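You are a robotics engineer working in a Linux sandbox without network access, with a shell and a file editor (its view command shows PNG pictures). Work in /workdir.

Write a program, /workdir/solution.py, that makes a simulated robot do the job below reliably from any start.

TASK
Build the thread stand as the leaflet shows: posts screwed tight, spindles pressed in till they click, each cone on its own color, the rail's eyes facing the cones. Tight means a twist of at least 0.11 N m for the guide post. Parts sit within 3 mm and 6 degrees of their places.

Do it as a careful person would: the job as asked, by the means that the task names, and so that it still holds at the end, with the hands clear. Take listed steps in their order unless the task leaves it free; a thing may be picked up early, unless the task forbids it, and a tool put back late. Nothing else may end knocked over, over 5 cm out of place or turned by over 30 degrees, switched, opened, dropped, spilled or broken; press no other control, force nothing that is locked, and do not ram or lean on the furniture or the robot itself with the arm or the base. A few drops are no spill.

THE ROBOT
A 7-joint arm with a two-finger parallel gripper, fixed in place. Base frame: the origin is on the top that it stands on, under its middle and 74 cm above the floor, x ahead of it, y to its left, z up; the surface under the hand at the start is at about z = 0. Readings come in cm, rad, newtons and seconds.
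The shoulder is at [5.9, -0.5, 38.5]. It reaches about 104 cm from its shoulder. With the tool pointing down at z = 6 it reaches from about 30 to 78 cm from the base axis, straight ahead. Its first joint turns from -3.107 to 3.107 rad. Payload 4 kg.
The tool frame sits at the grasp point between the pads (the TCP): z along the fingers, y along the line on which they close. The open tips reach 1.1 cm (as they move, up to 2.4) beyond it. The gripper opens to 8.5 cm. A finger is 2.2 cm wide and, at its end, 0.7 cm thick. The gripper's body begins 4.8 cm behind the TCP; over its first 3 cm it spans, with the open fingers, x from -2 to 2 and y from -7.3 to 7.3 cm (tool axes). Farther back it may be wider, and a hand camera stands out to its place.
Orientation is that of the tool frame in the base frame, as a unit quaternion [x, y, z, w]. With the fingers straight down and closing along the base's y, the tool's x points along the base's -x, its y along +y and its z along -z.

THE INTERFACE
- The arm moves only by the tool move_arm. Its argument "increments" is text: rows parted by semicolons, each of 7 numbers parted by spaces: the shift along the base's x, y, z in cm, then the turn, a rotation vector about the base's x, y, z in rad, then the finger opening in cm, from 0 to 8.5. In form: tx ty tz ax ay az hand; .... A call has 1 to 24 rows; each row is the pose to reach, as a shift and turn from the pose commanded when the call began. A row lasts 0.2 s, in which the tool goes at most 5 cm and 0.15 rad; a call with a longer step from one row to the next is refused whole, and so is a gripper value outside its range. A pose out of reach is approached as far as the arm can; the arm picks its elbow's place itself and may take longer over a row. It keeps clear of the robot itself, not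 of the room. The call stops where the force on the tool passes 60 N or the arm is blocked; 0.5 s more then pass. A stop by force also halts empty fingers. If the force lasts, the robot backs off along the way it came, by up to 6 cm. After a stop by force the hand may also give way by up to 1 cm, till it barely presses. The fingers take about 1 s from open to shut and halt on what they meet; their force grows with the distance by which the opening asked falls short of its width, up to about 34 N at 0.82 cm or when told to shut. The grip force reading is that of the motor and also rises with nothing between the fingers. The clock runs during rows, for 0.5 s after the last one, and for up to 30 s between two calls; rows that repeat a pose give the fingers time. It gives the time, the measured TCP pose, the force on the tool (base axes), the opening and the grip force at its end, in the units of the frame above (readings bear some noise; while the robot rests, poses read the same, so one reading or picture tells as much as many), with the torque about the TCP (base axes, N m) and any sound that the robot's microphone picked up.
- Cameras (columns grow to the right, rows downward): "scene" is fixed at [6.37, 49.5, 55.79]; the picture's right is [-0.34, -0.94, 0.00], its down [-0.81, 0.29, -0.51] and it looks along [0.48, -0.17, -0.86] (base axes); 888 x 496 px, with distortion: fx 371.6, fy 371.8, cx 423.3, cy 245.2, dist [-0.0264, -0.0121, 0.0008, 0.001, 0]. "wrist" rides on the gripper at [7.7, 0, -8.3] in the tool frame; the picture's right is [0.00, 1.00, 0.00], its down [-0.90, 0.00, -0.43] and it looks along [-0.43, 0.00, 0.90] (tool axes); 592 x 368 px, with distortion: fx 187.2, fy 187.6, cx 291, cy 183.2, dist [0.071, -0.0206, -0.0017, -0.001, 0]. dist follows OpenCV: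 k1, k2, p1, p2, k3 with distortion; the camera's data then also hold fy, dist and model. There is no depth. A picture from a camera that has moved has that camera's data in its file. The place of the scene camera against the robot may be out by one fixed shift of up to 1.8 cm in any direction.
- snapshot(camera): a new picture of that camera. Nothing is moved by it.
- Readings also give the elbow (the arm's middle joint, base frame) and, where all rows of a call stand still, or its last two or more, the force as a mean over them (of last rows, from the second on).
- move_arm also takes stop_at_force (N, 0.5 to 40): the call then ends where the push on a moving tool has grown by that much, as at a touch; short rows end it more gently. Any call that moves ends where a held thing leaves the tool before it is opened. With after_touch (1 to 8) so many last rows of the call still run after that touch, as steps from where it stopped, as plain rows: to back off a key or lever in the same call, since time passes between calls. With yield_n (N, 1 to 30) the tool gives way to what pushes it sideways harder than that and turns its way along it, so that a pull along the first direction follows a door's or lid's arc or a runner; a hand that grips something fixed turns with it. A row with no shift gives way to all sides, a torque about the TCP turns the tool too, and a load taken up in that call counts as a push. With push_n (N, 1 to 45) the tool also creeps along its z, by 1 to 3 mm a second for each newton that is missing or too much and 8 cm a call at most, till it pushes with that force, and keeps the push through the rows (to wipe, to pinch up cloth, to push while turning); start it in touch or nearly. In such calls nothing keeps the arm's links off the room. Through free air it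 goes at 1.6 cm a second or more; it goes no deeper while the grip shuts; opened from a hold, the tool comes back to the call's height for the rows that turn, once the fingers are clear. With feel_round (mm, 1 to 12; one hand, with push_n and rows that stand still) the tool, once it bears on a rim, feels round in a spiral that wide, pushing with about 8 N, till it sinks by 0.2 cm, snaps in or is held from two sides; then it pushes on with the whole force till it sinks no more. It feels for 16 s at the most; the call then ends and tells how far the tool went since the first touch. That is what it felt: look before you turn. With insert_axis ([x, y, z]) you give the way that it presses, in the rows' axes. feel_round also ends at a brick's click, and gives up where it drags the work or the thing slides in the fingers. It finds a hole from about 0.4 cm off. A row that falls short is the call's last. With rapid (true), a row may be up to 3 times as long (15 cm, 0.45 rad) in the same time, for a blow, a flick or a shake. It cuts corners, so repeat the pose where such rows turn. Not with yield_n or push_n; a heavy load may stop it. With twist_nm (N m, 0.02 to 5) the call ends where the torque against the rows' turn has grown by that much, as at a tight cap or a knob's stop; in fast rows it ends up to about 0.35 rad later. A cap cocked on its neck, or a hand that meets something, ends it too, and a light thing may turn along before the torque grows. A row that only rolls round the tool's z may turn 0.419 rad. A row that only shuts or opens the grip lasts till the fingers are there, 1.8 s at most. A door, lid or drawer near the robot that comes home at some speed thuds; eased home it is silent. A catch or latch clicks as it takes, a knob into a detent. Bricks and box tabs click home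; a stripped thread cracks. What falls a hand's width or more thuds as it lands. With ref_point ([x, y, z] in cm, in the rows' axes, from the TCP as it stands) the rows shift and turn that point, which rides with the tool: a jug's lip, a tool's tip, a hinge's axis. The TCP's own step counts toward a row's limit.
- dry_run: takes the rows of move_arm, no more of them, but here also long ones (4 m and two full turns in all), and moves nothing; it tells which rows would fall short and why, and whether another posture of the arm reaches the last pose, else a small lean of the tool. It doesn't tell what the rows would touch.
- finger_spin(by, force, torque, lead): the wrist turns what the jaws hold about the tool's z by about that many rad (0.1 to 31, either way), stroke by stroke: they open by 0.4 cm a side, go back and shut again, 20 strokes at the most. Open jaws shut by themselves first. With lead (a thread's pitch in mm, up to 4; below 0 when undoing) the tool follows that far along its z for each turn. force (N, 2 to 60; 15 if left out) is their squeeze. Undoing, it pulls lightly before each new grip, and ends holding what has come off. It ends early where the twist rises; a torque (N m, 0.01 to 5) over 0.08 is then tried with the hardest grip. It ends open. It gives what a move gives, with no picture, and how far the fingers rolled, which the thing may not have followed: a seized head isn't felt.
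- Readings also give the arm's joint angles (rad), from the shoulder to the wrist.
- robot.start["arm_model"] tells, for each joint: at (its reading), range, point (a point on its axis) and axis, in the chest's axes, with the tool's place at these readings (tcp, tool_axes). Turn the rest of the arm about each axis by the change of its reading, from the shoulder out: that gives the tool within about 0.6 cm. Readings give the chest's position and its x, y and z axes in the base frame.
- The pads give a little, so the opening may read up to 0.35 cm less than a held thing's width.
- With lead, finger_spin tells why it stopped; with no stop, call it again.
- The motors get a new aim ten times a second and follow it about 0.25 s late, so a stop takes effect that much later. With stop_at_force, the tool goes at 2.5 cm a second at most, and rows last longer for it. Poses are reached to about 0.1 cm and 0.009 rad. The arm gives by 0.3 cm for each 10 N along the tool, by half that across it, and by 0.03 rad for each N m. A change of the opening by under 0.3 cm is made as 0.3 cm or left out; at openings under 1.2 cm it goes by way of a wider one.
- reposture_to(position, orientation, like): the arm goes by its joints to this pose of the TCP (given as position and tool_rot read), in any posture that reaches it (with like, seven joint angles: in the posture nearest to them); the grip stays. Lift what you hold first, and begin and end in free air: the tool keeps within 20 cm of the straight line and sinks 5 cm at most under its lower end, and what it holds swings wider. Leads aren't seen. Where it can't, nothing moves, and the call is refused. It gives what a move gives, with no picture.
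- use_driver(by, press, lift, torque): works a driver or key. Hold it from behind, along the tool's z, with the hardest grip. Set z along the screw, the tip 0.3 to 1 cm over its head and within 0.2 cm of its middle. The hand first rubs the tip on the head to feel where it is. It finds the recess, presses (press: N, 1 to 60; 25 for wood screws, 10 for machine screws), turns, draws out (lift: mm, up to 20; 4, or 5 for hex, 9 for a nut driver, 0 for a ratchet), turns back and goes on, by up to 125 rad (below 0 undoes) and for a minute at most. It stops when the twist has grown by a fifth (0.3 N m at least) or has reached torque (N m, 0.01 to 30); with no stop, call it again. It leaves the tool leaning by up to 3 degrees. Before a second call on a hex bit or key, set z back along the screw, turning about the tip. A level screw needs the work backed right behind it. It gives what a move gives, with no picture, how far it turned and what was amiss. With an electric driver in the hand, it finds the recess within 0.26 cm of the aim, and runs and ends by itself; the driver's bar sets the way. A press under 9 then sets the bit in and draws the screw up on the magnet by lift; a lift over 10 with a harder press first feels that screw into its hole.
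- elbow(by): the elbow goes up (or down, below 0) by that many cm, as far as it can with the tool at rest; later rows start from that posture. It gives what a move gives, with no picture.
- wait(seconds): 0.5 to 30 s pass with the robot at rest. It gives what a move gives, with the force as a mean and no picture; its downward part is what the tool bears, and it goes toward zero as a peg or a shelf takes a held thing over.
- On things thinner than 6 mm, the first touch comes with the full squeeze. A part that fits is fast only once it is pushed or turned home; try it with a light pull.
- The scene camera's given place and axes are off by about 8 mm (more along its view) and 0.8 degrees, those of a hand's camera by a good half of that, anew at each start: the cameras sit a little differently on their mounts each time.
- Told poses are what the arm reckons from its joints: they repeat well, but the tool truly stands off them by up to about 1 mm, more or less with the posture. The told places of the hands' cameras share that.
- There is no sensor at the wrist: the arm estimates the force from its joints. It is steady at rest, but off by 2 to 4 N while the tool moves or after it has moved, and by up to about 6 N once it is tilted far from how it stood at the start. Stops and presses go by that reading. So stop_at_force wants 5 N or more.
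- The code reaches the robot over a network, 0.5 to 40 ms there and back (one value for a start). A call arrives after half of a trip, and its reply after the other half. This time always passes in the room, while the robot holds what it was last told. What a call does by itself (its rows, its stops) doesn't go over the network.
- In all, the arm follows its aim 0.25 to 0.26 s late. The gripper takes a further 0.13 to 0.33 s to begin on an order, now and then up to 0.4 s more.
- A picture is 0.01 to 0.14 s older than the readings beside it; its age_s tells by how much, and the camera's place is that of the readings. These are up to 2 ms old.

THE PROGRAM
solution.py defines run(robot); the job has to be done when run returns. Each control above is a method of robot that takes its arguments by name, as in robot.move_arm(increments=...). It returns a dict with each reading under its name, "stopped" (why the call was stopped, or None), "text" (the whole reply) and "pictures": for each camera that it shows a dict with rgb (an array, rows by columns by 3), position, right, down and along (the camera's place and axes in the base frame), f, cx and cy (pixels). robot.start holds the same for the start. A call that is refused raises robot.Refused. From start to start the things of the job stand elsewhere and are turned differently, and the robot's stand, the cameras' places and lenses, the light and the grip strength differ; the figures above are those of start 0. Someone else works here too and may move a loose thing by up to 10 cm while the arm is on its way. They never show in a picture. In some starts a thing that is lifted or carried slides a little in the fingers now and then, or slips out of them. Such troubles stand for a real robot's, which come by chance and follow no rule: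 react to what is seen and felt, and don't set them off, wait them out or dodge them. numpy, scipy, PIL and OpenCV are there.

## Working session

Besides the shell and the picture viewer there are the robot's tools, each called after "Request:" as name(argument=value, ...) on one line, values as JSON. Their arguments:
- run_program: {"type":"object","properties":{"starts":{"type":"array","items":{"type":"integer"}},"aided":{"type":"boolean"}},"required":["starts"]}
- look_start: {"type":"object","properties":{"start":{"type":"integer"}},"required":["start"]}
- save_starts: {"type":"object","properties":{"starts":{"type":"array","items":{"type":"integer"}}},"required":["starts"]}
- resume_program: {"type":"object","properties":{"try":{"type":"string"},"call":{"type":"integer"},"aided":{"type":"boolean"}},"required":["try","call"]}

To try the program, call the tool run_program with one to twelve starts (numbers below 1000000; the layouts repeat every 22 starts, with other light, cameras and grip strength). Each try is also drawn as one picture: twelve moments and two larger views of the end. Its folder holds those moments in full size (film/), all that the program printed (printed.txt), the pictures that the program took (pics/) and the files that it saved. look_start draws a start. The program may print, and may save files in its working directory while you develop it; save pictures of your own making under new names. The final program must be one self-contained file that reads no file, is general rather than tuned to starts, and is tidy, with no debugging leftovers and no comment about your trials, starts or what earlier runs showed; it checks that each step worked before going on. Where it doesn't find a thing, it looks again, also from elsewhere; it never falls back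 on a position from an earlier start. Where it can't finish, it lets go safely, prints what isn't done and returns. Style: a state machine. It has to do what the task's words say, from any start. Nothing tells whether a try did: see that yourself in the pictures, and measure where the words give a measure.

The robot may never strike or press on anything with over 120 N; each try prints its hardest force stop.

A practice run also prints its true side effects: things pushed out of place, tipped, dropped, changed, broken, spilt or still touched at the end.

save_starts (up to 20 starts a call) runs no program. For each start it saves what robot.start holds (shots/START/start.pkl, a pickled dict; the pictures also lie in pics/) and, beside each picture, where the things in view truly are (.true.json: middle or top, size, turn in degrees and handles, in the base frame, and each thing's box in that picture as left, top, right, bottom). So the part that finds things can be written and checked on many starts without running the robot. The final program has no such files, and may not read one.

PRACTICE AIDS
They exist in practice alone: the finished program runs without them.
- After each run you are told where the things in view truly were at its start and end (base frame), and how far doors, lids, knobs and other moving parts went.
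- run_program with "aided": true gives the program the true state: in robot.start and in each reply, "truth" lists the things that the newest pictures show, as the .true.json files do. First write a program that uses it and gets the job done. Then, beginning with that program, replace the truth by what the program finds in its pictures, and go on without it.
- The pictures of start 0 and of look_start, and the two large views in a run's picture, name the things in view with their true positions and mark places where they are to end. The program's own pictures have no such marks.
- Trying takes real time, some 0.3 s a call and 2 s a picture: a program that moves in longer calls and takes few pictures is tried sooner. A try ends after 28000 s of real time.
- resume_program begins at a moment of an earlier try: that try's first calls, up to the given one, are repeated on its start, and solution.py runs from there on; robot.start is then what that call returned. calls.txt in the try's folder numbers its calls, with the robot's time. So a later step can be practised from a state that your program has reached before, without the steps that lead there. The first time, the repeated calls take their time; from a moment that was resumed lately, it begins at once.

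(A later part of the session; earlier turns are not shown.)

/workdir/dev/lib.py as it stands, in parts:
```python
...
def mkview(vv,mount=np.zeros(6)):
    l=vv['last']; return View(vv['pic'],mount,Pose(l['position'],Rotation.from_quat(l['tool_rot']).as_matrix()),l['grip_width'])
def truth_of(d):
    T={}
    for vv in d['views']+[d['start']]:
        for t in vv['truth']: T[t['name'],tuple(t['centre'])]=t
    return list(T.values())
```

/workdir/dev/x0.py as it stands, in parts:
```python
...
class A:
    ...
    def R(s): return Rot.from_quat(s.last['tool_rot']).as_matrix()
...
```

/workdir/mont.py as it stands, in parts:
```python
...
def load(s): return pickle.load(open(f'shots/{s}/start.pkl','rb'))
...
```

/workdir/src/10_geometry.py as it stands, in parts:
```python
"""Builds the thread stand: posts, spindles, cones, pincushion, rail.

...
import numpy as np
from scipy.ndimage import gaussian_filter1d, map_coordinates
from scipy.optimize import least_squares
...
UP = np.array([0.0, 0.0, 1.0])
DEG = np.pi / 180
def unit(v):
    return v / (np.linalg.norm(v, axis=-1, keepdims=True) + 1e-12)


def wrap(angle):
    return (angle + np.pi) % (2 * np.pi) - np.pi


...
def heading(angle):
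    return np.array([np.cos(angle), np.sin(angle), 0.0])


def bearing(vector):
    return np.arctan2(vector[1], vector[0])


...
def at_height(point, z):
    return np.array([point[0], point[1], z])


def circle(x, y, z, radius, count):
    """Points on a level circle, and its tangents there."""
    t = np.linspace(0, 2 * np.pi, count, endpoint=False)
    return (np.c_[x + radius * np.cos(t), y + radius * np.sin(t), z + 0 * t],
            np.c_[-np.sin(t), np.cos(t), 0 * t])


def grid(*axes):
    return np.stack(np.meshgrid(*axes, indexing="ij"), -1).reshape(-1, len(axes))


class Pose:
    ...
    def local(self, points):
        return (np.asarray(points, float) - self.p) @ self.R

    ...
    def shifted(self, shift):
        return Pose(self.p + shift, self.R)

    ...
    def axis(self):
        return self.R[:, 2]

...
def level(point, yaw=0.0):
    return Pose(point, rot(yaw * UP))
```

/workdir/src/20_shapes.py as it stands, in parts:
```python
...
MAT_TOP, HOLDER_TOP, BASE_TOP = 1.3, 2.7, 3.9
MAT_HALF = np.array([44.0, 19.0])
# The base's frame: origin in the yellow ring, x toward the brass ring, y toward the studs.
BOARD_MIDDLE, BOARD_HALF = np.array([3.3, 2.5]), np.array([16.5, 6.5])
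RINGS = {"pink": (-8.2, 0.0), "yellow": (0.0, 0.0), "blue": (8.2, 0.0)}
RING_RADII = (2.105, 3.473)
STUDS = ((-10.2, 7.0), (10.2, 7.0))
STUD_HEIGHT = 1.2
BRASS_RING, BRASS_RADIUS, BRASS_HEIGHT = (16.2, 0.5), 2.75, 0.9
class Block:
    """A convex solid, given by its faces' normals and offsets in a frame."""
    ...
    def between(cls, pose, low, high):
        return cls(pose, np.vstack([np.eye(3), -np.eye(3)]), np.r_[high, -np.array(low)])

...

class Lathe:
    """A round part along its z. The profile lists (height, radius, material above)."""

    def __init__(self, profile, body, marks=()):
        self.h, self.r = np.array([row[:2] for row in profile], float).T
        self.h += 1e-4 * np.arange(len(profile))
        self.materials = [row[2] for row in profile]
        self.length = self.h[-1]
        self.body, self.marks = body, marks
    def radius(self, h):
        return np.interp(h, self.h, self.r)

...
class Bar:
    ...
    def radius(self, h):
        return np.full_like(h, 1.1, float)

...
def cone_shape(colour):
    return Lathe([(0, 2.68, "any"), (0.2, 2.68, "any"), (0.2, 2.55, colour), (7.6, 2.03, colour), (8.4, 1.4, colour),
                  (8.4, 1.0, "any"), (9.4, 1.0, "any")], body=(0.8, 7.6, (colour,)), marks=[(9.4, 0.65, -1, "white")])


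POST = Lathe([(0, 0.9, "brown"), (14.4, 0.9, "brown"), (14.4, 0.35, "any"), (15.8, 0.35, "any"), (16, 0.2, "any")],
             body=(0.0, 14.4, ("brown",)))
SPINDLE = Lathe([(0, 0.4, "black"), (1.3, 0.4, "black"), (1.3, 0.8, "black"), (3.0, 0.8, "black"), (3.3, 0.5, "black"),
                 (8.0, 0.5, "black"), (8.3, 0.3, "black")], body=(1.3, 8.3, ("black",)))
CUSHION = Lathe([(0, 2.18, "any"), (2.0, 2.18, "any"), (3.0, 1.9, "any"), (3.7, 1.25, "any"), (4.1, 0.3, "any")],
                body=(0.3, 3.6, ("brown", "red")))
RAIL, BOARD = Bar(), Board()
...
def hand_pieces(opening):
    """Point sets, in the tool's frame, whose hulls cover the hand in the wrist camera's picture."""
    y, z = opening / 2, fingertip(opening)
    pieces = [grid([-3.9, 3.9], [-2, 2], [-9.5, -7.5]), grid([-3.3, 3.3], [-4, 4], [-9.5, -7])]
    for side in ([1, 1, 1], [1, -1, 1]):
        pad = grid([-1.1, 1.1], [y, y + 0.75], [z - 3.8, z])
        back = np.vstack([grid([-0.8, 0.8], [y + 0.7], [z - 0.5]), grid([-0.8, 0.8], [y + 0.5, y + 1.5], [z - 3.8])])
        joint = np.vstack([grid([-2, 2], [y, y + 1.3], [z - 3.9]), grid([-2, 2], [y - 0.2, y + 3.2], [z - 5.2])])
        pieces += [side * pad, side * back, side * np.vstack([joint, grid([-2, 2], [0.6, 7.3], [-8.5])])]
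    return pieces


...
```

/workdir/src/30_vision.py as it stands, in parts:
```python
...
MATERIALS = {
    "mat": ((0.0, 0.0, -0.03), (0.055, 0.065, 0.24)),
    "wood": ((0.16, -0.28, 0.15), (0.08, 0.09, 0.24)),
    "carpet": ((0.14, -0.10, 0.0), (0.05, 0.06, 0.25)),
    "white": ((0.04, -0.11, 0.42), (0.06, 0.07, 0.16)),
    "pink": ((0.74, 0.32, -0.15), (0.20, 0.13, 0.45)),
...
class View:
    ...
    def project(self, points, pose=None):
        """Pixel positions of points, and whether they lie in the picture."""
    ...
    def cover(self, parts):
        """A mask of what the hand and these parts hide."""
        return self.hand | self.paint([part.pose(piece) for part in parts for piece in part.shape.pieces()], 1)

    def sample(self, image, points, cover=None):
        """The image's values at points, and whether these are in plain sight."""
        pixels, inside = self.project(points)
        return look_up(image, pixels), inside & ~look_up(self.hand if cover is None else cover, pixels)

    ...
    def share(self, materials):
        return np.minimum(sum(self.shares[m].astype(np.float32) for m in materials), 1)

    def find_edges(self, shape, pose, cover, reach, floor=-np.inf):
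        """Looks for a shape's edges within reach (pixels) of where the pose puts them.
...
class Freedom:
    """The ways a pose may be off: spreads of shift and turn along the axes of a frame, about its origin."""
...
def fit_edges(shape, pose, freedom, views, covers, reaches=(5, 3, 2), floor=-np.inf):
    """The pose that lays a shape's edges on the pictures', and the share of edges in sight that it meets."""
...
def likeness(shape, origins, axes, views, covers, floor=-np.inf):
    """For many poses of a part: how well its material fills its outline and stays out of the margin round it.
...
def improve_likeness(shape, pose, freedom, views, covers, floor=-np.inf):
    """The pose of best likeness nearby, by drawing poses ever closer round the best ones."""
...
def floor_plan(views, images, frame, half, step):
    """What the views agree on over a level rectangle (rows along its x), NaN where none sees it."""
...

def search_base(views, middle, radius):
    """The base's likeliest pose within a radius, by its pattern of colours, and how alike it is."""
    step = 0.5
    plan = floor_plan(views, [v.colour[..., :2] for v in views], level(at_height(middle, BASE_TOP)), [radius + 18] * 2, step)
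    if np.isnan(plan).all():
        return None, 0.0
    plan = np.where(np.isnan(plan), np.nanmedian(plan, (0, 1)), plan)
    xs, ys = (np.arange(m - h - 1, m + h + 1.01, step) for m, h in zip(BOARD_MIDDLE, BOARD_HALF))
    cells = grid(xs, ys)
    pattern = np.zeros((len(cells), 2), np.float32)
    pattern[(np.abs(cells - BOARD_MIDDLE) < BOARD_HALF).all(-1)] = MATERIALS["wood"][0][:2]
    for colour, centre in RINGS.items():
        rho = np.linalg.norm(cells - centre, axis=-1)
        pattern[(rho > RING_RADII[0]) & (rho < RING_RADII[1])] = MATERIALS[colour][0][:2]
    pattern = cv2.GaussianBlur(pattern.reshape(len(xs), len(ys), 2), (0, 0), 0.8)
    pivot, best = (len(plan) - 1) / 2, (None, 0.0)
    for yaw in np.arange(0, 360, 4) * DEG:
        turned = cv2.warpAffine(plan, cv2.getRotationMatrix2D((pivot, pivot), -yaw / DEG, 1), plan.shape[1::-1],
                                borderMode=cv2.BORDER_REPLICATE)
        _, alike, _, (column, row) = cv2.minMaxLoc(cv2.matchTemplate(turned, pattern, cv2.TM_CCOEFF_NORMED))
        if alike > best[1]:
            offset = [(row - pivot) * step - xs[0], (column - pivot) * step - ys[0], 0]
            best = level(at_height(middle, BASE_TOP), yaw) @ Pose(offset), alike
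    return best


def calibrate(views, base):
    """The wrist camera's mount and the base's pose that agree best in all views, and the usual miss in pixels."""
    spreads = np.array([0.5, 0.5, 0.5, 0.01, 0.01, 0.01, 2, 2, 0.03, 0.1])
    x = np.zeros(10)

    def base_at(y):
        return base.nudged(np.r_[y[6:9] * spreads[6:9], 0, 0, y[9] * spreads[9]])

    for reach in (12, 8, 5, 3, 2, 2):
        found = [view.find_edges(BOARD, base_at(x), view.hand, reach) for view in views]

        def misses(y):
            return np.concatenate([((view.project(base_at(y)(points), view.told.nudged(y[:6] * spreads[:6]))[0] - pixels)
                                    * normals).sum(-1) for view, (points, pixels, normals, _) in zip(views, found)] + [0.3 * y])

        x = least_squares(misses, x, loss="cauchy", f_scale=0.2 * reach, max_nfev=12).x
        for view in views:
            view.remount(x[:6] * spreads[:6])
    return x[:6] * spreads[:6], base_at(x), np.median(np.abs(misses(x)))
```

View /workdir/v/a.png

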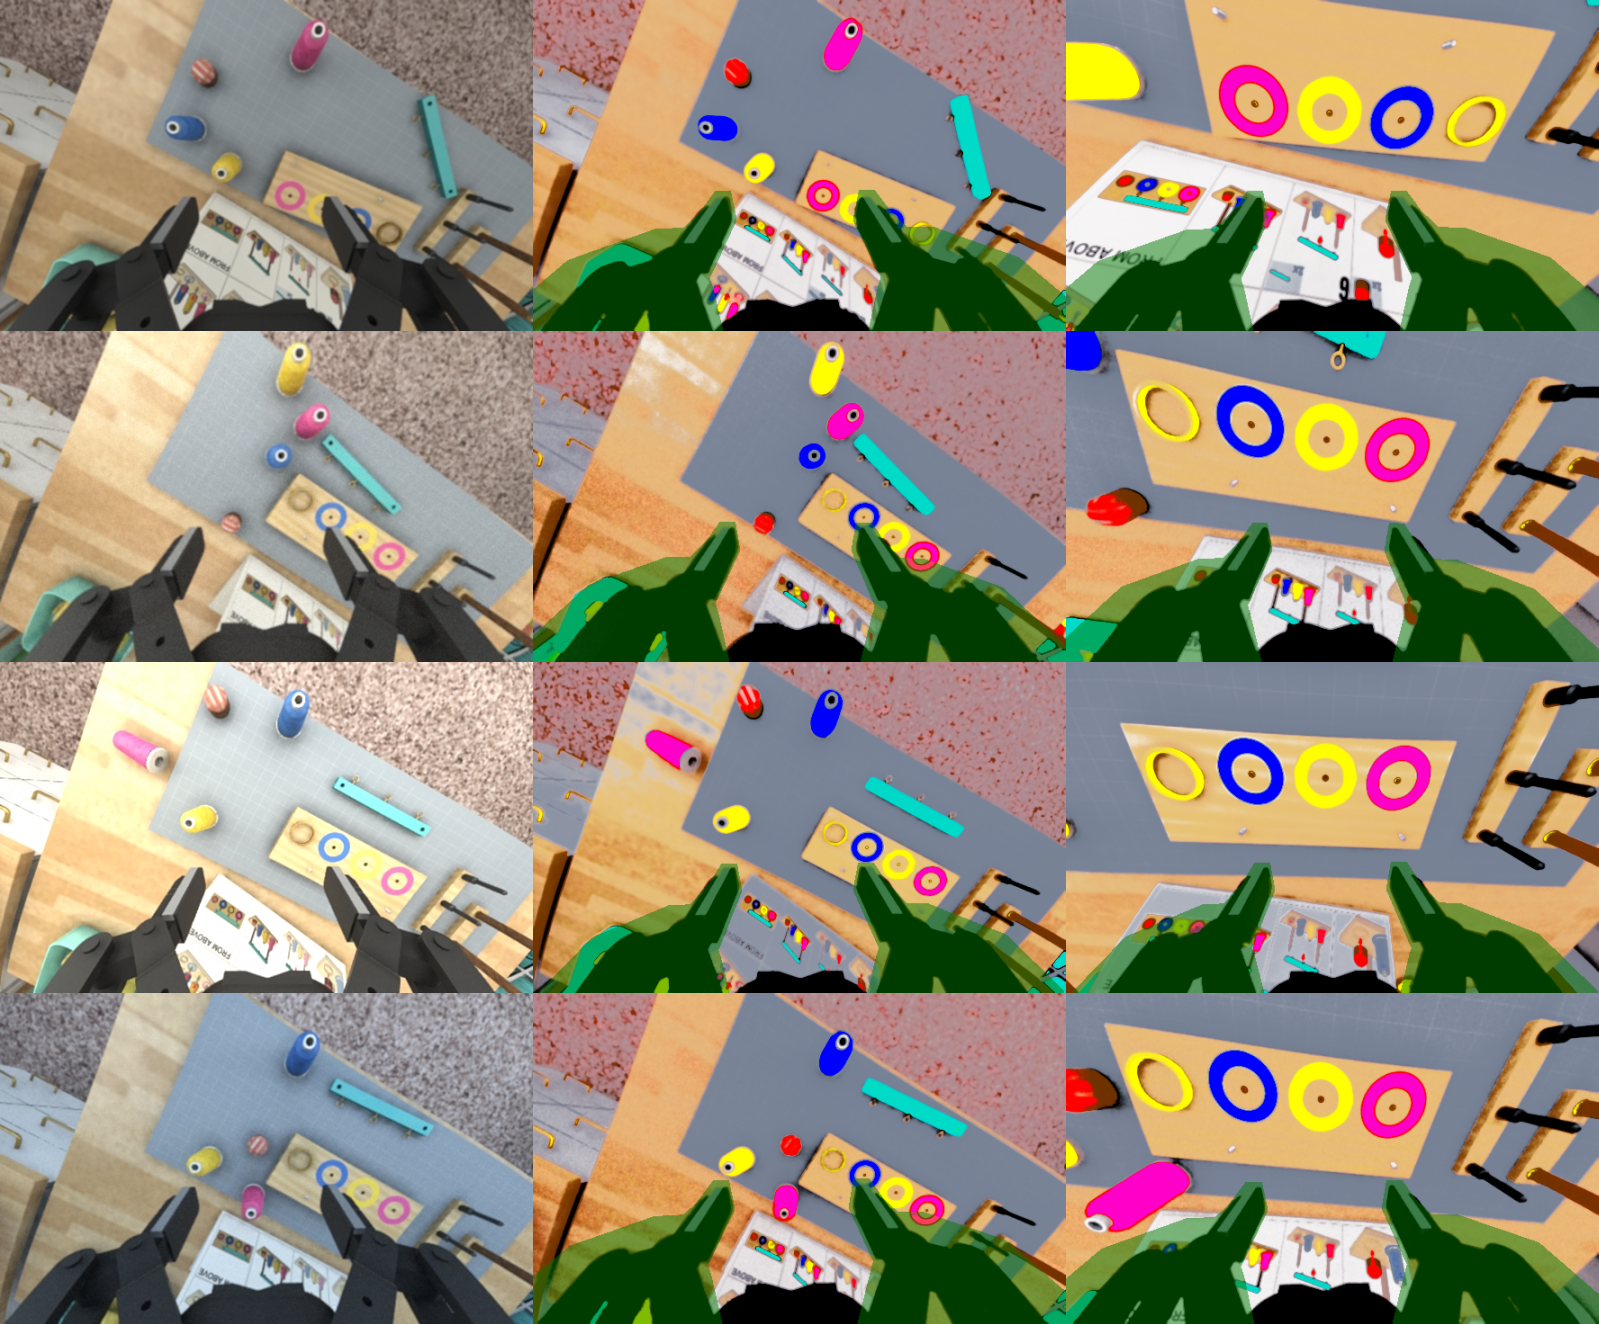

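```bash
cd /workdir; python3 - <<'E'
import re
s=open('src/20_shapes.py').read()
s=s.replace("pieces = [grid([-3.9, 3.9], [-2, 2], [-9.5, -7.5]), grid([-3.3, 3.3], [-4, 4], [-9.5, -7])]","pieces = [grid([-2, 2.1], [-2, 2], [-7, -4.9])]")
s=s.replace("grid([-2, 2], [0.6, 7.3], [-8.5])])]","grid([-2, 2], [1.0, 6.5], [-8.0])])]")
s=s.replace("BOARD_MIDDLE, BOARD_HALF = np.array([3.3, 2.5])","BOARD_MIDDLE, BOARD_HALF = np.array([3.3, 2.5])")
s=s.replace('''class Lathe:''','''class Bank:
    """Everything beyond the clear table on the robot's side of the mat: it rises as the leaflet leans."""

    def __init__(self, mat, stations, clear):
        self.mat, self.stations, self.clear = mat, stations, clear

    def distance(self, points):
        q = self.mat.local(points)
        front = MAT_HALF[1] + np.interp(q[..., 0], self.stations, self.clear)
        return np.maximum((front - q[..., 1]) * np.sin(LEAFLET_LEAN) + points[..., 2] * np.cos(LEAFLET_LEAN),
                          points[..., 2] - LEAFLET_TOP)


class Lathe:''')
s=s.replace('''MAT_HALF = np.array([44.0, 19.0])''','''MAT_HALF = np.array([44.0, 19.0])  # its y points to the robot's side
LEAFLET_TOP, LEAFLET_LEAN = 27.0, 66 * DEG''')
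open('src/20_shapes.py','w').write(s)
s=open('src/30_vision.py').read()
a=s.index('def search_base'); b=s.index('def calibrate')
s=s[:a]+'''def match_pattern(plan, frame, pattern, corner, step, yaws):
    """The pose at which a pattern, whose first cell lies at corner, best matches a square floor plan."""
    pivot, best = (len(plan) - 1) / 2, (frame, 0.0)
    for yaw in yaws:
        turned = cv2.warpAffine(plan, cv2.getRotationMatrix2D((pivot, pivot), -yaw / DEG, 1), plan.shape[1::-1],
                                borderMode=cv2.BORDER_REPLICATE)
        _, alike, _, (column, row) = cv2.minMaxLoc(cv2.matchTemplate(turned, pattern, cv2.TM_CCOEFF_NORMED))
        if alike > best[1]:
            offset = (np.array([row, column]) - pivot) * step - corner
            best = frame @ level([0, 0, 0], yaw) @ Pose([*offset, 0]), alike
    return best


def search_base(views, middle, radius):
    """The base's likeliest pose within a radius, by its pattern of colours, and how alike it is."""
    step, frame = 0.5, level(at_height(middle, BASE_TOP))
    plan = floor_plan(views, [view.colour[..., :2] for view in views], frame, [radius + 18] * 2, step)
    if np.isnan(plan).all():
        return frame, 0.0
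    plan = np.where(np.isnan(plan), np.nanmedian(plan, (0, 1)), plan)
    xs, ys = (np.arange(m - h - 1, m + h + 1.01, step) for m, h in zip(BOARD_MIDDLE, BOARD_HALF))
    cells = grid(xs, ys)
    pattern = np.zeros((len(cells), 2), np.float32)
    pattern[(np.abs(cells - BOARD_MIDDLE) < BOARD_HALF).all(-1)] = MATERIALS["wood"][0][:2]
    for colour, centre in RINGS.items():
        rho = np.linalg.norm(cells - centre, axis=-1)
        pattern[(rho > RING_RADII[0]) & (rho < RING_RADII[1])] = MATERIALS[colour][0][:2]
    pattern = cv2.GaussianBlur(pattern.reshape(len(xs), len(ys), 2), (0, 0), 0.8)
    return match_pattern(plan, frame, pattern, cells[0], step, np.arange(0, 360, 4) * DEG)


def search_mat(views, middle):
    """The mat's pose, with its y toward the robot, and how alike it is."""
    step, frame = 0.5, level(at_height(middle, MAT_TOP))
    plan = floor_plan(views, [view.share(["mat"]) for view in views], frame, [62, 62], step)
    xs, ys = (np.arange(-h - 3, h + 3.01, step) for h in MAT_HALF)
    cells = grid(xs, ys)
    pattern = (np.abs(cells) < MAT_HALF).all(-1).reshape(len(xs), len(ys)).astype(np.float32)
    plan = np.nan_to_num(plan[..., 0], nan=0.3)
    rough = match_pattern(plan, frame, pattern, cells[0], step, np.arange(0, 180, 4) * DEG)[0]
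    mat, alike = match_pattern(plan, frame, pattern, cells[0], step, rough.yaw + np.arange(-3, 3.1, 0.5) * DEG)
    return level(mat.p, mat.yaw + (np.pi if mat.local([0, 0, 0])[1] < 0 else 0)), alike


def search_bank(views, mat):
    """How far the table is seen to be clear on the robot's side of the mat."""
    depth, length = 16, MAT_HALF[0] + 12
    frame = mat @ Pose([0, MAT_HALF[1] + 1 + depth / 2, -MAT_TOP])
    plan = floor_plan(views, [view.share(["wood", "red"]) for view in views], frame, [length, depth / 2], 1.0)
    blocked = ~(cv2.blur(np.nan_to_num(plan[..., 0]), (1, 3)) > 0.4)
    blocked[:, -1] = True
    return Bank(mat, np.arange(-length, length + 0.5), minimum_filter1d(blocked.argmax(1), 9))


'''+s[b:]
open('src/30_vision.py','w').write(s)
s=open('src/10_geometry.py').read()
s=s.replace("gaussian_filter1d, map_coordinates","gaussian_filter1d, minimum_filter1d")
open('src/10_geometry.py','w').write(s)
E
cat > src/40_scene.py <<'E'

# ---------------------------------------------------------------- what is known of the table

FOUND = 0.45  # the least likeness at which a part counts as seen


class Part:
    def __init__(self, name, shape):
        self.name, self.shape = name, shape
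        self.pose = None  # None while its place is unknown
        self.seat = None  # set once it is in its place

    def distance(self, points):
        return self.shape.distance(self.pose.local(points))

    @property
    def middle(self):
        return self.pose(UP * self.shape.length / 2)

    @property
    def upright(self):
        return self.pose.axis[2] > np.cos(12 * DEG)


def along(origin, axis):
    """A pose with this z axis whose x is level."""
    x = unit(np.cross(UP, axis)) if abs(axis[2]) < 0.999 else unit(np.cross([0, 1, 0], axis))
    return Pose(origin, np.column_stack([x, np.cross(axis, x), axis]))


class Scene:
    def __init__(self):
        self.mount = np.zeros(6)
        self.mat_colour = None
        self.base = self.mat = self.bank = None
        self.holders = []
        self.posts = [Part("guide post", POST) for _ in STUDS]
        self.spindles = [Part("spindle", SPINDLE) for _ in RINGS]
        self.cones = {colour: Part(colour + " cone", cone_shape(colour)) for colour in RINGS}
        self.cushion, self.rail = Part("pincushion", CUSHION), Part("rail", RAIL)
        self.parts = [*self.cones.values(), self.rail, *self.posts, *self.spindles, self.cushion]

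    def others(self, *but):
        return [part for part in self.parts if part.pose and part not in but]

    def board(self):
        return Block.between(self.base, [*(BOARD_MIDDLE - BOARD_HALF), -BASE_TOP], [*(BOARD_MIDDLE + BOARD_HALF), 0])

    def slabs(self):
        """The flat things that parts may rest on, with the heights of their tops."""
        mat = Block.between(self.mat, [*-MAT_HALF, -5], [*MAT_HALF, 0])
        return [(mat, MAT_TOP), *((holder, HOLDER_TOP) for holder in self.holders), (self.board(), BASE_TOP)]

    def ground(self, points):
        """The height of what lies under points."""
        low = np.asarray(points) * [1, 1, 0] + 0.5 * UP
        return np.max([np.where(slab.distance(low) < 0, top, 0.0) for slab, top in self.slabs()], 0)

    def solids(self, *but):
        """All that the hand has to keep clear of."""
        found = [Block(Pose([0, 0, 0]), [UP], [0]), self.bank, *(slab for slab, _ in self.slabs()), *self.others(*but)]
        for (x, y), half, height in [(BRASS_RING, 2.4, BRASS_HEIGHT), *((stud, 0.3, STUD_HEIGHT) for stud in STUDS)]:
            found.append(Block.between(self.base, [x - half, y - half, -1], [x + half, y + half, height]))
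        return found

    def learn_colour(self, views):
        """Takes the mat's colour from just round the base."""
        rim = self.base(grid(np.arange(-14, 21), [-7, -6, 11, 12], [MAT_TOP - BASE_TOP]))
        seen = [view.sample(view.colour, rim) for view in views]
        self.mat_colour = np.median(np.vstack([values[ok] for values, ok in seen]), 0)

    def classify(self, view):
        """Sorts a picture's pixels by material, allowing for its exposure."""
        frame, half = (self.mat, MAT_HALF) if self.mat else (self.base.shifted((MAT_TOP - BASE_TOP) * UP), [30, 16])
        values, ok = view.sample(view.colour, frame(grid(np.arange(-half[0], half[0]), np.arange(-half[1], half[1]), [0])))
        ok &= (np.abs(values - self.mat_colour) < [0.08, 0.08, 0.6]).all(-1)
        view.classify([*self.mat_colour[:2], np.median(values[ok, 2]) if ok.sum() > 40 else self.mat_colour[2]])

    def add_holder(self, parts):
        """A holder lies under parts that stand in a row."""
        feet = np.array([part.pose.p for part in parts if part.pose and part.upright and part.pose.p[2] < 2])
        if len(feet) > 1:
            first, last = max(((a, b) for a in feet for b in feet), key=lambda ab: np.linalg.norm(ab[0] - ab[1]))
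            self.holders.append(Block.between(level(at_height(first, 0), bearing(last - first)),
                                              [-2.2, -1.9, 0], [np.linalg.norm(last - first) + 2.2, 1.9, HOLDER_TOP]))

    def sunk_to(self, pose):
        """The height under which a part at this pose is out of sight."""
        return self.ground(pose.p) + 0.05 if pose.axis[2] > 0.9 else -np.inf

    def resting_poses(self, shape, centres, lying):
        """Origins and axes of a part that stands or lies with its middle over these points."""
        half = shape.length / 2
        if not lying:
            return centres * [1, 1, 0] + self.ground(centres)[:, None] * UP, np.tile(UP, (len(centres), 1))
        ways = np.array([heading(a) for a in np.arange(0, 360, 7.5 if half > 5 else 15) * DEG])
        ways, centres = np.tile(ways, (len(centres), 1)), np.repeat(centres * [1, 1, 0], len(ways), 0)
        radii = (0.65, 0.65) if shape is RAIL else shape.radius(np.array([0.25, 0.75]) * shape.length)
        low, high = (centres + k * half * ways for k in (-0.5, 0.5))
        low, high = (p + (self.ground(p) + r)[:, None] * UP for p, r in zip((low, high), radii))
        axes = unit(high - low)
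        return (low + high) / 2 - half * axes, axes

    def search(self, part, views, near=None, radius=np.inf):
        """Looks for a part anywhere on the table, or near a point; sets its pose and tells whether it is found."""
        shape, part.pose = part.shape, None
        covers = [view.cover(self.others(part)) for view in views]
        cells = self.mat(grid(np.arange(-60, 60, 0.5), np.arange(-21, 32, 0.5), [0])) * [1, 1, 0]
        if near is not None:
            cells = cells[np.linalg.norm((cells - near)[:, :2], axis=-1) < radius]
        cells = cells[self.bank.distance(cells + 2 * UP) > -2]
        shares, guesses = [view.share(shape.body[2]) for view in views], []
        for lying in ([True] if shape is RAIL else [False, True]):
            rise = shape.radius(np.array(shape.length / 2)) if lying else shape.length / 2
            middles = cells + (self.ground(cells) + rise)[:, None] * UP
            seen = [view.sample(share, middles, cover) for view, share, cover in zip(views, shares, covers)]
            votes = sum(values * ok for values, ok in seen) / (sum(ok for _, ok in seen) + 0.3)
            centres = cells[np.argsort(-votes)[:min((votes > 0.3).sum(), 700 if lying else 3000)]]
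            if len(centres):
                origins, axes = self.resting_poses(shape, centres, lying)
                alike, sight = likeness(shape, origins, axes, views, covers)
                for _ in range(3):
                    i = np.argmax(alike * (sight > 0.4))
                    guesses.append(along(origins[i], axes[i]))
                    alike[np.linalg.norm(origins + axes * shape.length / 2 - guesses[-1](UP * shape.length / 2), axis=-1) < 3] = -1
        results = []
        for guess in guesses:
            part.pose = guess
            results.append((self.measure(part, views, rough=True), part.pose))
        quality, part.pose = max(results, key=lambda result: result[0], default=(0, None))
        if quality < FOUND:
            part.pose = None
        return part.pose is not None

    def measure(self, part, views, rough=False):
        """Refines a part's pose, and gives a figure from 0 to 1 for how well the pictures bear it out."""
        shape, pose = part.shape, part.pose
        covers, floor = [view.cover(self.others(part)) for view in views], self.sunk_to(pose)
        if part.upright:
            frame, lean = level(pose.p), 0.02 if shape.length > 5 else 0.004
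            spreads = [0.5, 0.5, 0.15, lean, lean, 0]
        else:
            frame = level(part.middle, bearing(pose.axis))
            spreads = [0.5, 0.5, 0.15, 0.02, 0.03, 0.08]
        if rough:
            wide = np.array(spreads) * [1.5, 1.5, 8 if shape is POST else 3, 0, 2, 2]
            pose = improve_likeness(shape, pose, Freedom(frame, wide), views, covers, floor)
            frame = frame.shifted(pose.p - part.pose.p)
        pose, met = fit_edges(shape, pose, Freedom(frame, spreads), views, covers, floor=floor)
        alike, sight = likeness(shape, pose.p[None], pose.axis[None], views, covers, floor)
        part.pose = self.find_eyes(pose, views) if shape is RAIL and rough else pose
        return (0.65 * alike[0] + 0.35 * met) * min(sight[0] / 0.4, 1) if alike[0] > 0.2 else 0.0

    @staticmethod
    def find_eyes(pose, views):
        """The rail's pose with its x on the side where the brass eyes are."""
        def brassiness(trial):
            wire = np.vstack([circle(2.45, h, 0, 0.65, 12)[0] for h in RAIL.eyes])[:, [0, 2, 1]]
            beside = wire + 4.1 * UP * np.where(wire[:, 2:] < RAIL.length / 2, 1, -1)
            total = 0.0
            for view in views:
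                warm = cv2.blur(view.colour[..., 0] - view.colour[..., 1], (3, 3))
                (on, ok), (off, ok_too) = (view.sample(warm, trial(points)) for points in (wire, beside))
                total += ((on - off) * ok * ok_too).sum()
            return total
        return max((pose, pose @ level([0, 0, 0], np.pi)), key=brassiness)

E
cat > /tmp/t2.py <<'E'
exec(open('/workdir/dev/lib.py').read()); from d0 import DS
cal=pickle.load(open('/workdir/dev/cal.pkl','rb'))
NM={'post':'guide post','spindle':'cone spindle','cone':'quilting cone','pincushion':'round pincushion','rail':'thread guide rail'}
for s,d in sorted(DS.items()):
    if len(sys.argv)>1 and str(s) not in sys.argv: continue
    T=truth_of(d); S=Scene(); S.mount=cal[s][0]; S.base=level(cal[s][1],cal[s][2]); vs=[mkview(v,S.mount) for v in d['views']]
    S.learn_colour(vs[:3]); [S.classify(v) for v in vs]; t0=time.time()
    S.mat,a=search_mat(vs[:4],S.base(np.r_[BOARD_MIDDLE,0])); S.bank=search_bank(vs,S.mat)
    m=[t for t in T if 'project' in t['name']][0]
    print(s,'mat',round(a,2),S.mat.p[:2]-m['centre'][:2],round(wrap(S.mat.yaw-m['yaw']*DEG)/DEG,1),S.bank.clear[::6]); o=[]
    for p in S.parts:
        ok=S.search(p,vs[:4])
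        if p is S.posts[-1]: S.add_holder(S.posts)
        if p is S.spindles[-1]: S.add_holder(S.spindles)
        if not ok: o.append(p.name+' NOT FOUND'); continue
        q=S.measure(p,vs[:4]); c=p.middle+(p.pose.R[:,0]*1.05 if p is S.rail else 0)
        t=min([t for t in T if t['name']==NM[p.name.split()[-1]]],key=lambda t:np.linalg.norm(c-t['centre']))
        o.append(f"{p.name[:4]} {q:.2f} {(10*(c-t['centre'])).round().astype(int)} {np.arccos(p.pose.axis[2])/DEG-t['tilt']-90*(p is S.rail):.0f}")
    print('  ','|'.join(o).replace('[ ','[').replace('  ',' '),f'{time.time()-t0:.0f}s')
E
export OMP_NUM_THREADS=1; python3 /tmp/t2.py
```

```text
0 mat 0.59 [-0.173 -0.016] 0.5 [16 16 16 16 16 16  6  5  5  4  4  4  3  3  3 11 16 16 16]
   pink 0.87 [-2 0 -1] 0|yell 0.87 [-2 0 0] 1|blue 0.87 [-3 0 0] 1|rail 0.94 [-2 -1 -2] 0|guid 0.87 [0 -3 -6] 1|guid 0.86 [0 0 -8] 0|spin 0.84 [-1 0 -2] 1|spin 0.83 [-2 0 -3] 1|spin 0.82 [-1 0 -2] 1|pinc 0.89 [-1 0 1] 0 14s
1 mat 0.6 [-0.056 -0.056] 0.5 [16 16  0  0 16 16  9  8  7  6  5  4  3  2  2 11 14 16 16]
   pink 0.74 [-15 14 -5] 3|yell 0.92 [0 -1 0] 0|blue 0.92 [0 -1 -1] 0|rail 0.91 [0 -1 -2] 0|guid 0.90 [3 -4 -5] 1|guid 0.90 [0 -2 0] 1|spin 0.85 [0 -1 -1] 1|spin 0.79 [-1 -1 0] 2|spin 0.83 [0 -1 -1] 0|pinc 0.90 [-1 -1 2] 0 14s
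2 mat 0.62 [-0.082 -0.188] 0.5 [16 16 16 16 16 16  3  3  3  3  3  3  2  2  3  7  7 11 16]
   pink 0.93 [0 -2 0] 0|yell 0.90 [-1 -2 -1] 1|blue 0.91 [-1 -2 -1] 1|rail 0.96 [-1 -1 -2] 0|guid 0.88 [2 -4 -6] 1|guid 0.87 [-1 -1 -4] 0|spin 0.86 [-1 -1 -2] 1|spin 0.84 [-1 -1 -1] 1|spin 0.88 [-2 -1 -2] 1|pinc 0.79 [-3 -1 -1] 9 13s
8 mat 0.6 [0.109 0.027] -0.5 [16 16 16 15  7  6  6  5  5  4  4  3  3  0  0 16 16 16 16]
   pink 0.86 [0 0 1] 1|yell 0.90 [0 0 1] 1|blue 0.89 [0 -1 7] 4|rail 0.92 [0 0 -2] 0|guid 0.90 [4 -3 -8] 0|guid 0.87 [1 0 5] 1|spin 0.83 [1 0 0] 1|spin 0.82 [1 0 0] 1|spin 0.89 [1 0 1] 1|pinc 0.92 [1 0 2] 0 13s
12 mat 0.6 [ 0.192 -0.024] 0.0 [16 16 16 13  5  4  3  3  3  3  2  0  0 16 16 16 16 16 16]
   pink 0.89 [2 0 0] 1|yell 0.84 [2 1 2] 2|blue 0.85 [2 -1 2] 2|rail 0.88 [2 -1 -1] 0|guid 0.88 [5 -5 -4] 2|guid 0.85 [1 -2 -6] 0|spin 0.81 [1 -1 -1] 1|spin 0.76 [1 -2 -1] 1|spin 0.82 [2 -1 -1] 1|pinc 0.88 [1 0 2] 0 12s
15 mat 0.6 [-0.027 -0.005] 0.0 [16 16 16 16 16 16 12  4  4  3  3  3  0  0  0  1  5 15  0]
   pink 0.91 [2 0 0] 1|yell 0.88 [1 0 3] 1|blue 0.90 [2 1 4] 3|rail 0.95 [2 -1 -1] 0|guid 0.88 [4 -3 -9] 1|guid 0.86 [2 -1 -3] 1|spin 0.84 [2 -1 -1] 1|spin 0.77 [2 -1 0] 1|spin 0.82 [3 -1 -1] 1|pinc 0.83 [-2 0 -4] 99 12s
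17 mat 0.59 [-0.276 -0.017] 0.0 [16 16 16 16 16 16  4  3  4  4  4  4  5  5  6  8 14 16 16]
   pink 0.91 [-1 0 0] 1|yell 0.82 [-1 0 1] 0|blue 0.88 [-1 0 1] 1|rail 0.95 [-1 1 -1] 0|guid 0.88 [2 -1 -8] 0|guid 0.88 [0 0 -3] 0|spin 0.81 [0 1 0] 1|spin 0.80 [0 0 0] 0|spin 0.81 [0 1 0] 1|pinc 0.81 [-3 3 -2] 7 12s
18 mat 0.6 [ 0.207 -0.054] 0.0 [16 16 16 16 16 16 12  2  2  2  2  2  2  2  2  7  6  9 16]
   pink 0.87 [1 0 -2] 0|yell 0.86 [0 0 -1] 0|blue 0.89 [2 1 -2] 0|rail 0.86 [2 0 -1] 0|guid 0.86 [4 -2 -2] 2|guid 0.86 [3 -2 -6] 2|spin 0.81 [2 0 -2] 1|spin 0.81 [2 0 -2] 1|spin 0.83 [2 0 -2] 1|pinc 0.88 [3 0 -1] 0 12s
23 mat 0.61 [-0.007 -0.005] 0.5 [16 16  0  0 16 16  9  8  7  6  5  4  3  2  2 10 16 16 16]
   pink 0.69 [-16 15 -3] 2|yell 0.86 [0 1 5] 0|blue 0.90 [-1 0 -1] 0|rail 0.92 [0 1 -2] 0|guid 0.91 [3 -2 -5] 1|guid 0.87 [0 0 -2] 0|spin 0.86 [-1 0 -1] 1|spin 0.80 [0 1 -1] 1|spin 0.86 [0 1 0] 1|pinc 0.90 [0 0 2] 0 12s
26 mat 0.61 [-0.141  0.129] 0.0 [16 16 16 16 16  6  6  6  6  6  6  5  5 16 15 16 16 16 16]
   pink 0.87 [-1 1 -1] 0|yell 0.88 [-2 1 0] 1|blue 0.88 [-2 1 0] 0|rail 0.87 [-1 1 -1] 0|guid 0.91 [2 -1 -1] 2|guid 0.91 [-1 1 1] 1|spin 0.83 [-1 1 -1] 1|spin 0.78 [-2 2 -1] 2|spin 0.80 [-1 2 -1] 1|pinc 0.78 [-1 -2 -2] 0 13s
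31 mat 0.6 [-0.055 -0.048] 0.0 [16 16 16 16 16 10  4  4  4  4  4  4  4  0  0 13 16 16 16]
   pink 0.88 [0 0 2] 0|yell 0.86 [0 0 4] 0|blue 0.84 [-1 0 2] 1|rail 0.94 [-1 0 -1] 0|guid 0.93 [2 -2 -1] 1|guid 0.90 [1 -1 -1] 0|spin 0.90 [0 0 -1] 1|spin 0.87 [-1 -1 -2] 1|spin 0.86 [0 0 -2] 0|pinc 0.84 [0 0 -1] 0 13s
33 mat 0.59 [ 0.098 -0.144] 0.5 [16 16 16 16 14  3  2  2  2  2  0  2  2  2 13  4  4 12 16]
   pink 0.91 [0 0 0] 1|yell 0.93 [1 0 1] 0|blue 0.58 [-17 27 -6] -0|rail 0.93 [1 0 -1] 0|guid 0.83 [1 0 -2] 0|guid 0.89 [1 -1 0] 1|spin 0.79 [1 0 0] 1|spin 0.79 [0 0 -1] 1|spin 0.86 [1 0 -1] 1|pinc 0.87 [0 0 2] 0 14s
```

```bash
cd /workdir; cat > /tmp/t3.py <<'E'
exec(open('/workdir/dev/lib.py').read()); from d0 import DS
from collections import defaultdict
cal=pickle.load(open('/workdir/dev/cal.pkl','rb')); G=defaultdict(list); ims=[]
for s,d in sorted(DS.items()):
    T=truth_of(d); S=Scene(); S.mount=cal[s][0]; S.base=level(cal[s][1],cal[s][2]); vs=[mkview(v,S.mount) for v in d['views']]
    S.learn_colour(vs[:3]); [S.classify(v) for v in vs]; dz=S.base.p[2]-3.9
    for t in T:
        if t.get('tilt',9)>1: continue
        p=np.array([*t['centre'][:2],t['foot_top_z'][0]+dz])
        if 'quilting' in t['name']:
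            sh=max((cone_shape(c) for c in RINGS),key=lambda sh:likeness(sh,p[None],UP[None],vs,[v.hand for v in vs])[0][0])
        else: sh={'guide post':POST,'cone spindle':SPINDLE,'round pincushion':CUSHION}.get(t['name'])
        if sh is None: continue
        fl=2.75 if sh in(POST,SPINDLE) else -9
        P,met=fit_edges(sh,level(p),Freedom(level(p),[.5,.5,0,0,0,0]),vs,[v.hand for v in vs],floor=fl)
        for v in vs:
            if np.linalg.norm(v.pose.p-p)>45: continue
            pts,px,n,_=v.find_edges(sh,P,v.hand,3,fl)
            if not len(pts): continue
            q=v.project(P(pts))[0]; e=((px-q)*n).sum(1); rad=unit(pts*[1,1,0])
            jr=((v.project(P(pts+.01*rad))[0]-q)*n).sum(1)*100; jh=((v.project(P(pts+.01*UP))[0]-q)*n).sum(1)*100
            for a,b,c,pt in zip(e,jr,jh,pts):
                i=np.argmin(abs(sh.h-pt[2])); G[t['name'],(round(sh.h[i],1),round(np.hypot(*pt[:2]),2)) if abs(sh.h[i]-pt[2])<.005 else (round(pt[2]),-1)].append((a,b,c))
for k in sorted(G):
    a=np.array(G[k])
    if len(a)<60: continue
    x=least_squares(lambda x:np.r_[a[:,0]-a[:,1:]@x,x*3],[0,0],loss='cauchy',f_scale=.4).x
    print(k[0][-6:],tuple(map(float,k[1])),len(a),'dr,dh',x.round(2),'mad',np.median(abs(a[:,0]-a[:,1:]@x)).round(2))
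E
export OMP_NUM_THREADS=1; python3 /tmp/t3.py
```

```text
pindle (1.0, -1.0) 399 dr,dh [-0.05  0.  ] mad 0.16
pindle (2.0, -1.0) 1399 dr,dh [-0.05  0.  ] mad 0.16
pindle (3.0, -1.0) 462 dr,dh [-0.03  0.  ] mad 0.15
pindle (3.0, 0.8) 2402 dr,dh [-0.03  0.16] mad 0.18
pindle (4.0, -1.0) 480 dr,dh [-0.03  0.  ] mad 0.21
pindle (5.0, -1.0) 984 dr,dh [-0.04  0.  ] mad 0.19
pindle (6.0, -1.0) 754 dr,dh [-0.04  0.  ] mad 0.18
pindle (7.0, -1.0) 793 dr,dh [-0.04  0.  ] mad 0.15
pindle (8.0, -1.0) 381 dr,dh [-0.03  0.  ] mad 0.14
pindle (8.0, 0.5) 2454 dr,dh [-0.02  0.03] mad 0.14
pindle (8.3, 0.3) 1046 dr,dh [-0.   -0.04] mad 0.32
e post (2.0, -1.0) 506 dr,dh [-0.  0.] mad 0.38
e post (3.0, -1.0) 460 dr,dh [-0.03  0.  ] mad 0.24
e post (4.0, -1.0) 421 dr,dh [-0.04  0.  ] mad 0.22
e post (5.0, -1.0) 388 dr,dh [-0.04  0.  ] mad 0.22
e post (6.0, -1.0) 369 dr,dh [-0.05  0.  ] mad 0.22
e post (7.0, -1.0) 356 dr,dh [-0.04  0.  ] mad 0.2
e post (8.0, -1.0) 346 dr,dh [-0.05  0.  ] mad 0.22
e post (9.0, -1.0) 340 dr,dh [-0.05  0.  ] mad 0.18
e post (10.0, -1.0) 336 dr,dh [-0.05  0.  ] mad 0.17
e post (11.0, -1.0) 330 dr,dh [-0.05  0.  ] mad 0.18
e post (12.0, -1.0) 310 dr,dh [-0.05  0.  ] mad 0.19
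e post (13.0, -1.0) 147 dr,dh [-0.04  0.  ] mad 0.2
e post (14.4, 0.9) 1109 dr,dh [-0.02  0.09] mad 0.23
e post (15.8, 0.35) 513 dr,dh [ 0.02 -0.  ] mad 0.58
g cone (0.0, 2.68) 1383 dr,dh [-0.25 -0.23] mad 0.99
g cone (0.2, 2.68) 671 dr,dh [-0.02 -0.08] mad 0.62
g cone (1.0, -1.0) 148 dr,dh [0.06 0.  ] mad 0.25
g cone (2.0, -1.0) 233 dr,dh [0.06 0.  ] mad 0.21
g cone (3.0, -1.0) 280 dr,dh [0.06 0.  ] mad 0.18
g cone (4.0, -1.0) 283 dr,dh [0.05 0.  ] mad 0.18
g cone (5.0, -1.0) 418 dr,dh [0.05 0.  ] mad 0.16
g cone (6.0, -1.0) 276 dr,dh [0.05 0.  ] mad 0.14
g cone (7.0, -1.0) 128 dr,dh [0.04 0.  ] mad 0.14
g cone (7.6, 2.03) 837 dr,dh [0.01 0.32] mad 0.22
g cone (9.4, 0.65) 1003 dr,dh [-0.09 -0.03] mad 0.23
g cone (9.4, 1.0) 289 dr,dh [-0.03 -0.02] mad 0.4
ushion (0.0, -1.0) 66 dr,dh [-0.04  0.  ] mad 0.38
ushion (0.0, 2.18) 458 dr,dh [-0.03 -0.04] mad 0.29
ushion (1.0, -1.0) 264 dr,dh [-0.01  0.  ] mad 0.4
ushion (2.0, -1.0) 186 dr,dh [-0.   0.3] mad 0.51
ushion (2.0, 2.18) 227 dr,dh [0.01 0.1 ] mad 0.45
ushion (3.0, -1.0) 152 dr,dh [ 0.15 -0.05] mad 0.6
ushion (3.0, 1.9) 268 dr,dh [ 0.13 -0.05] mad 0.85
```

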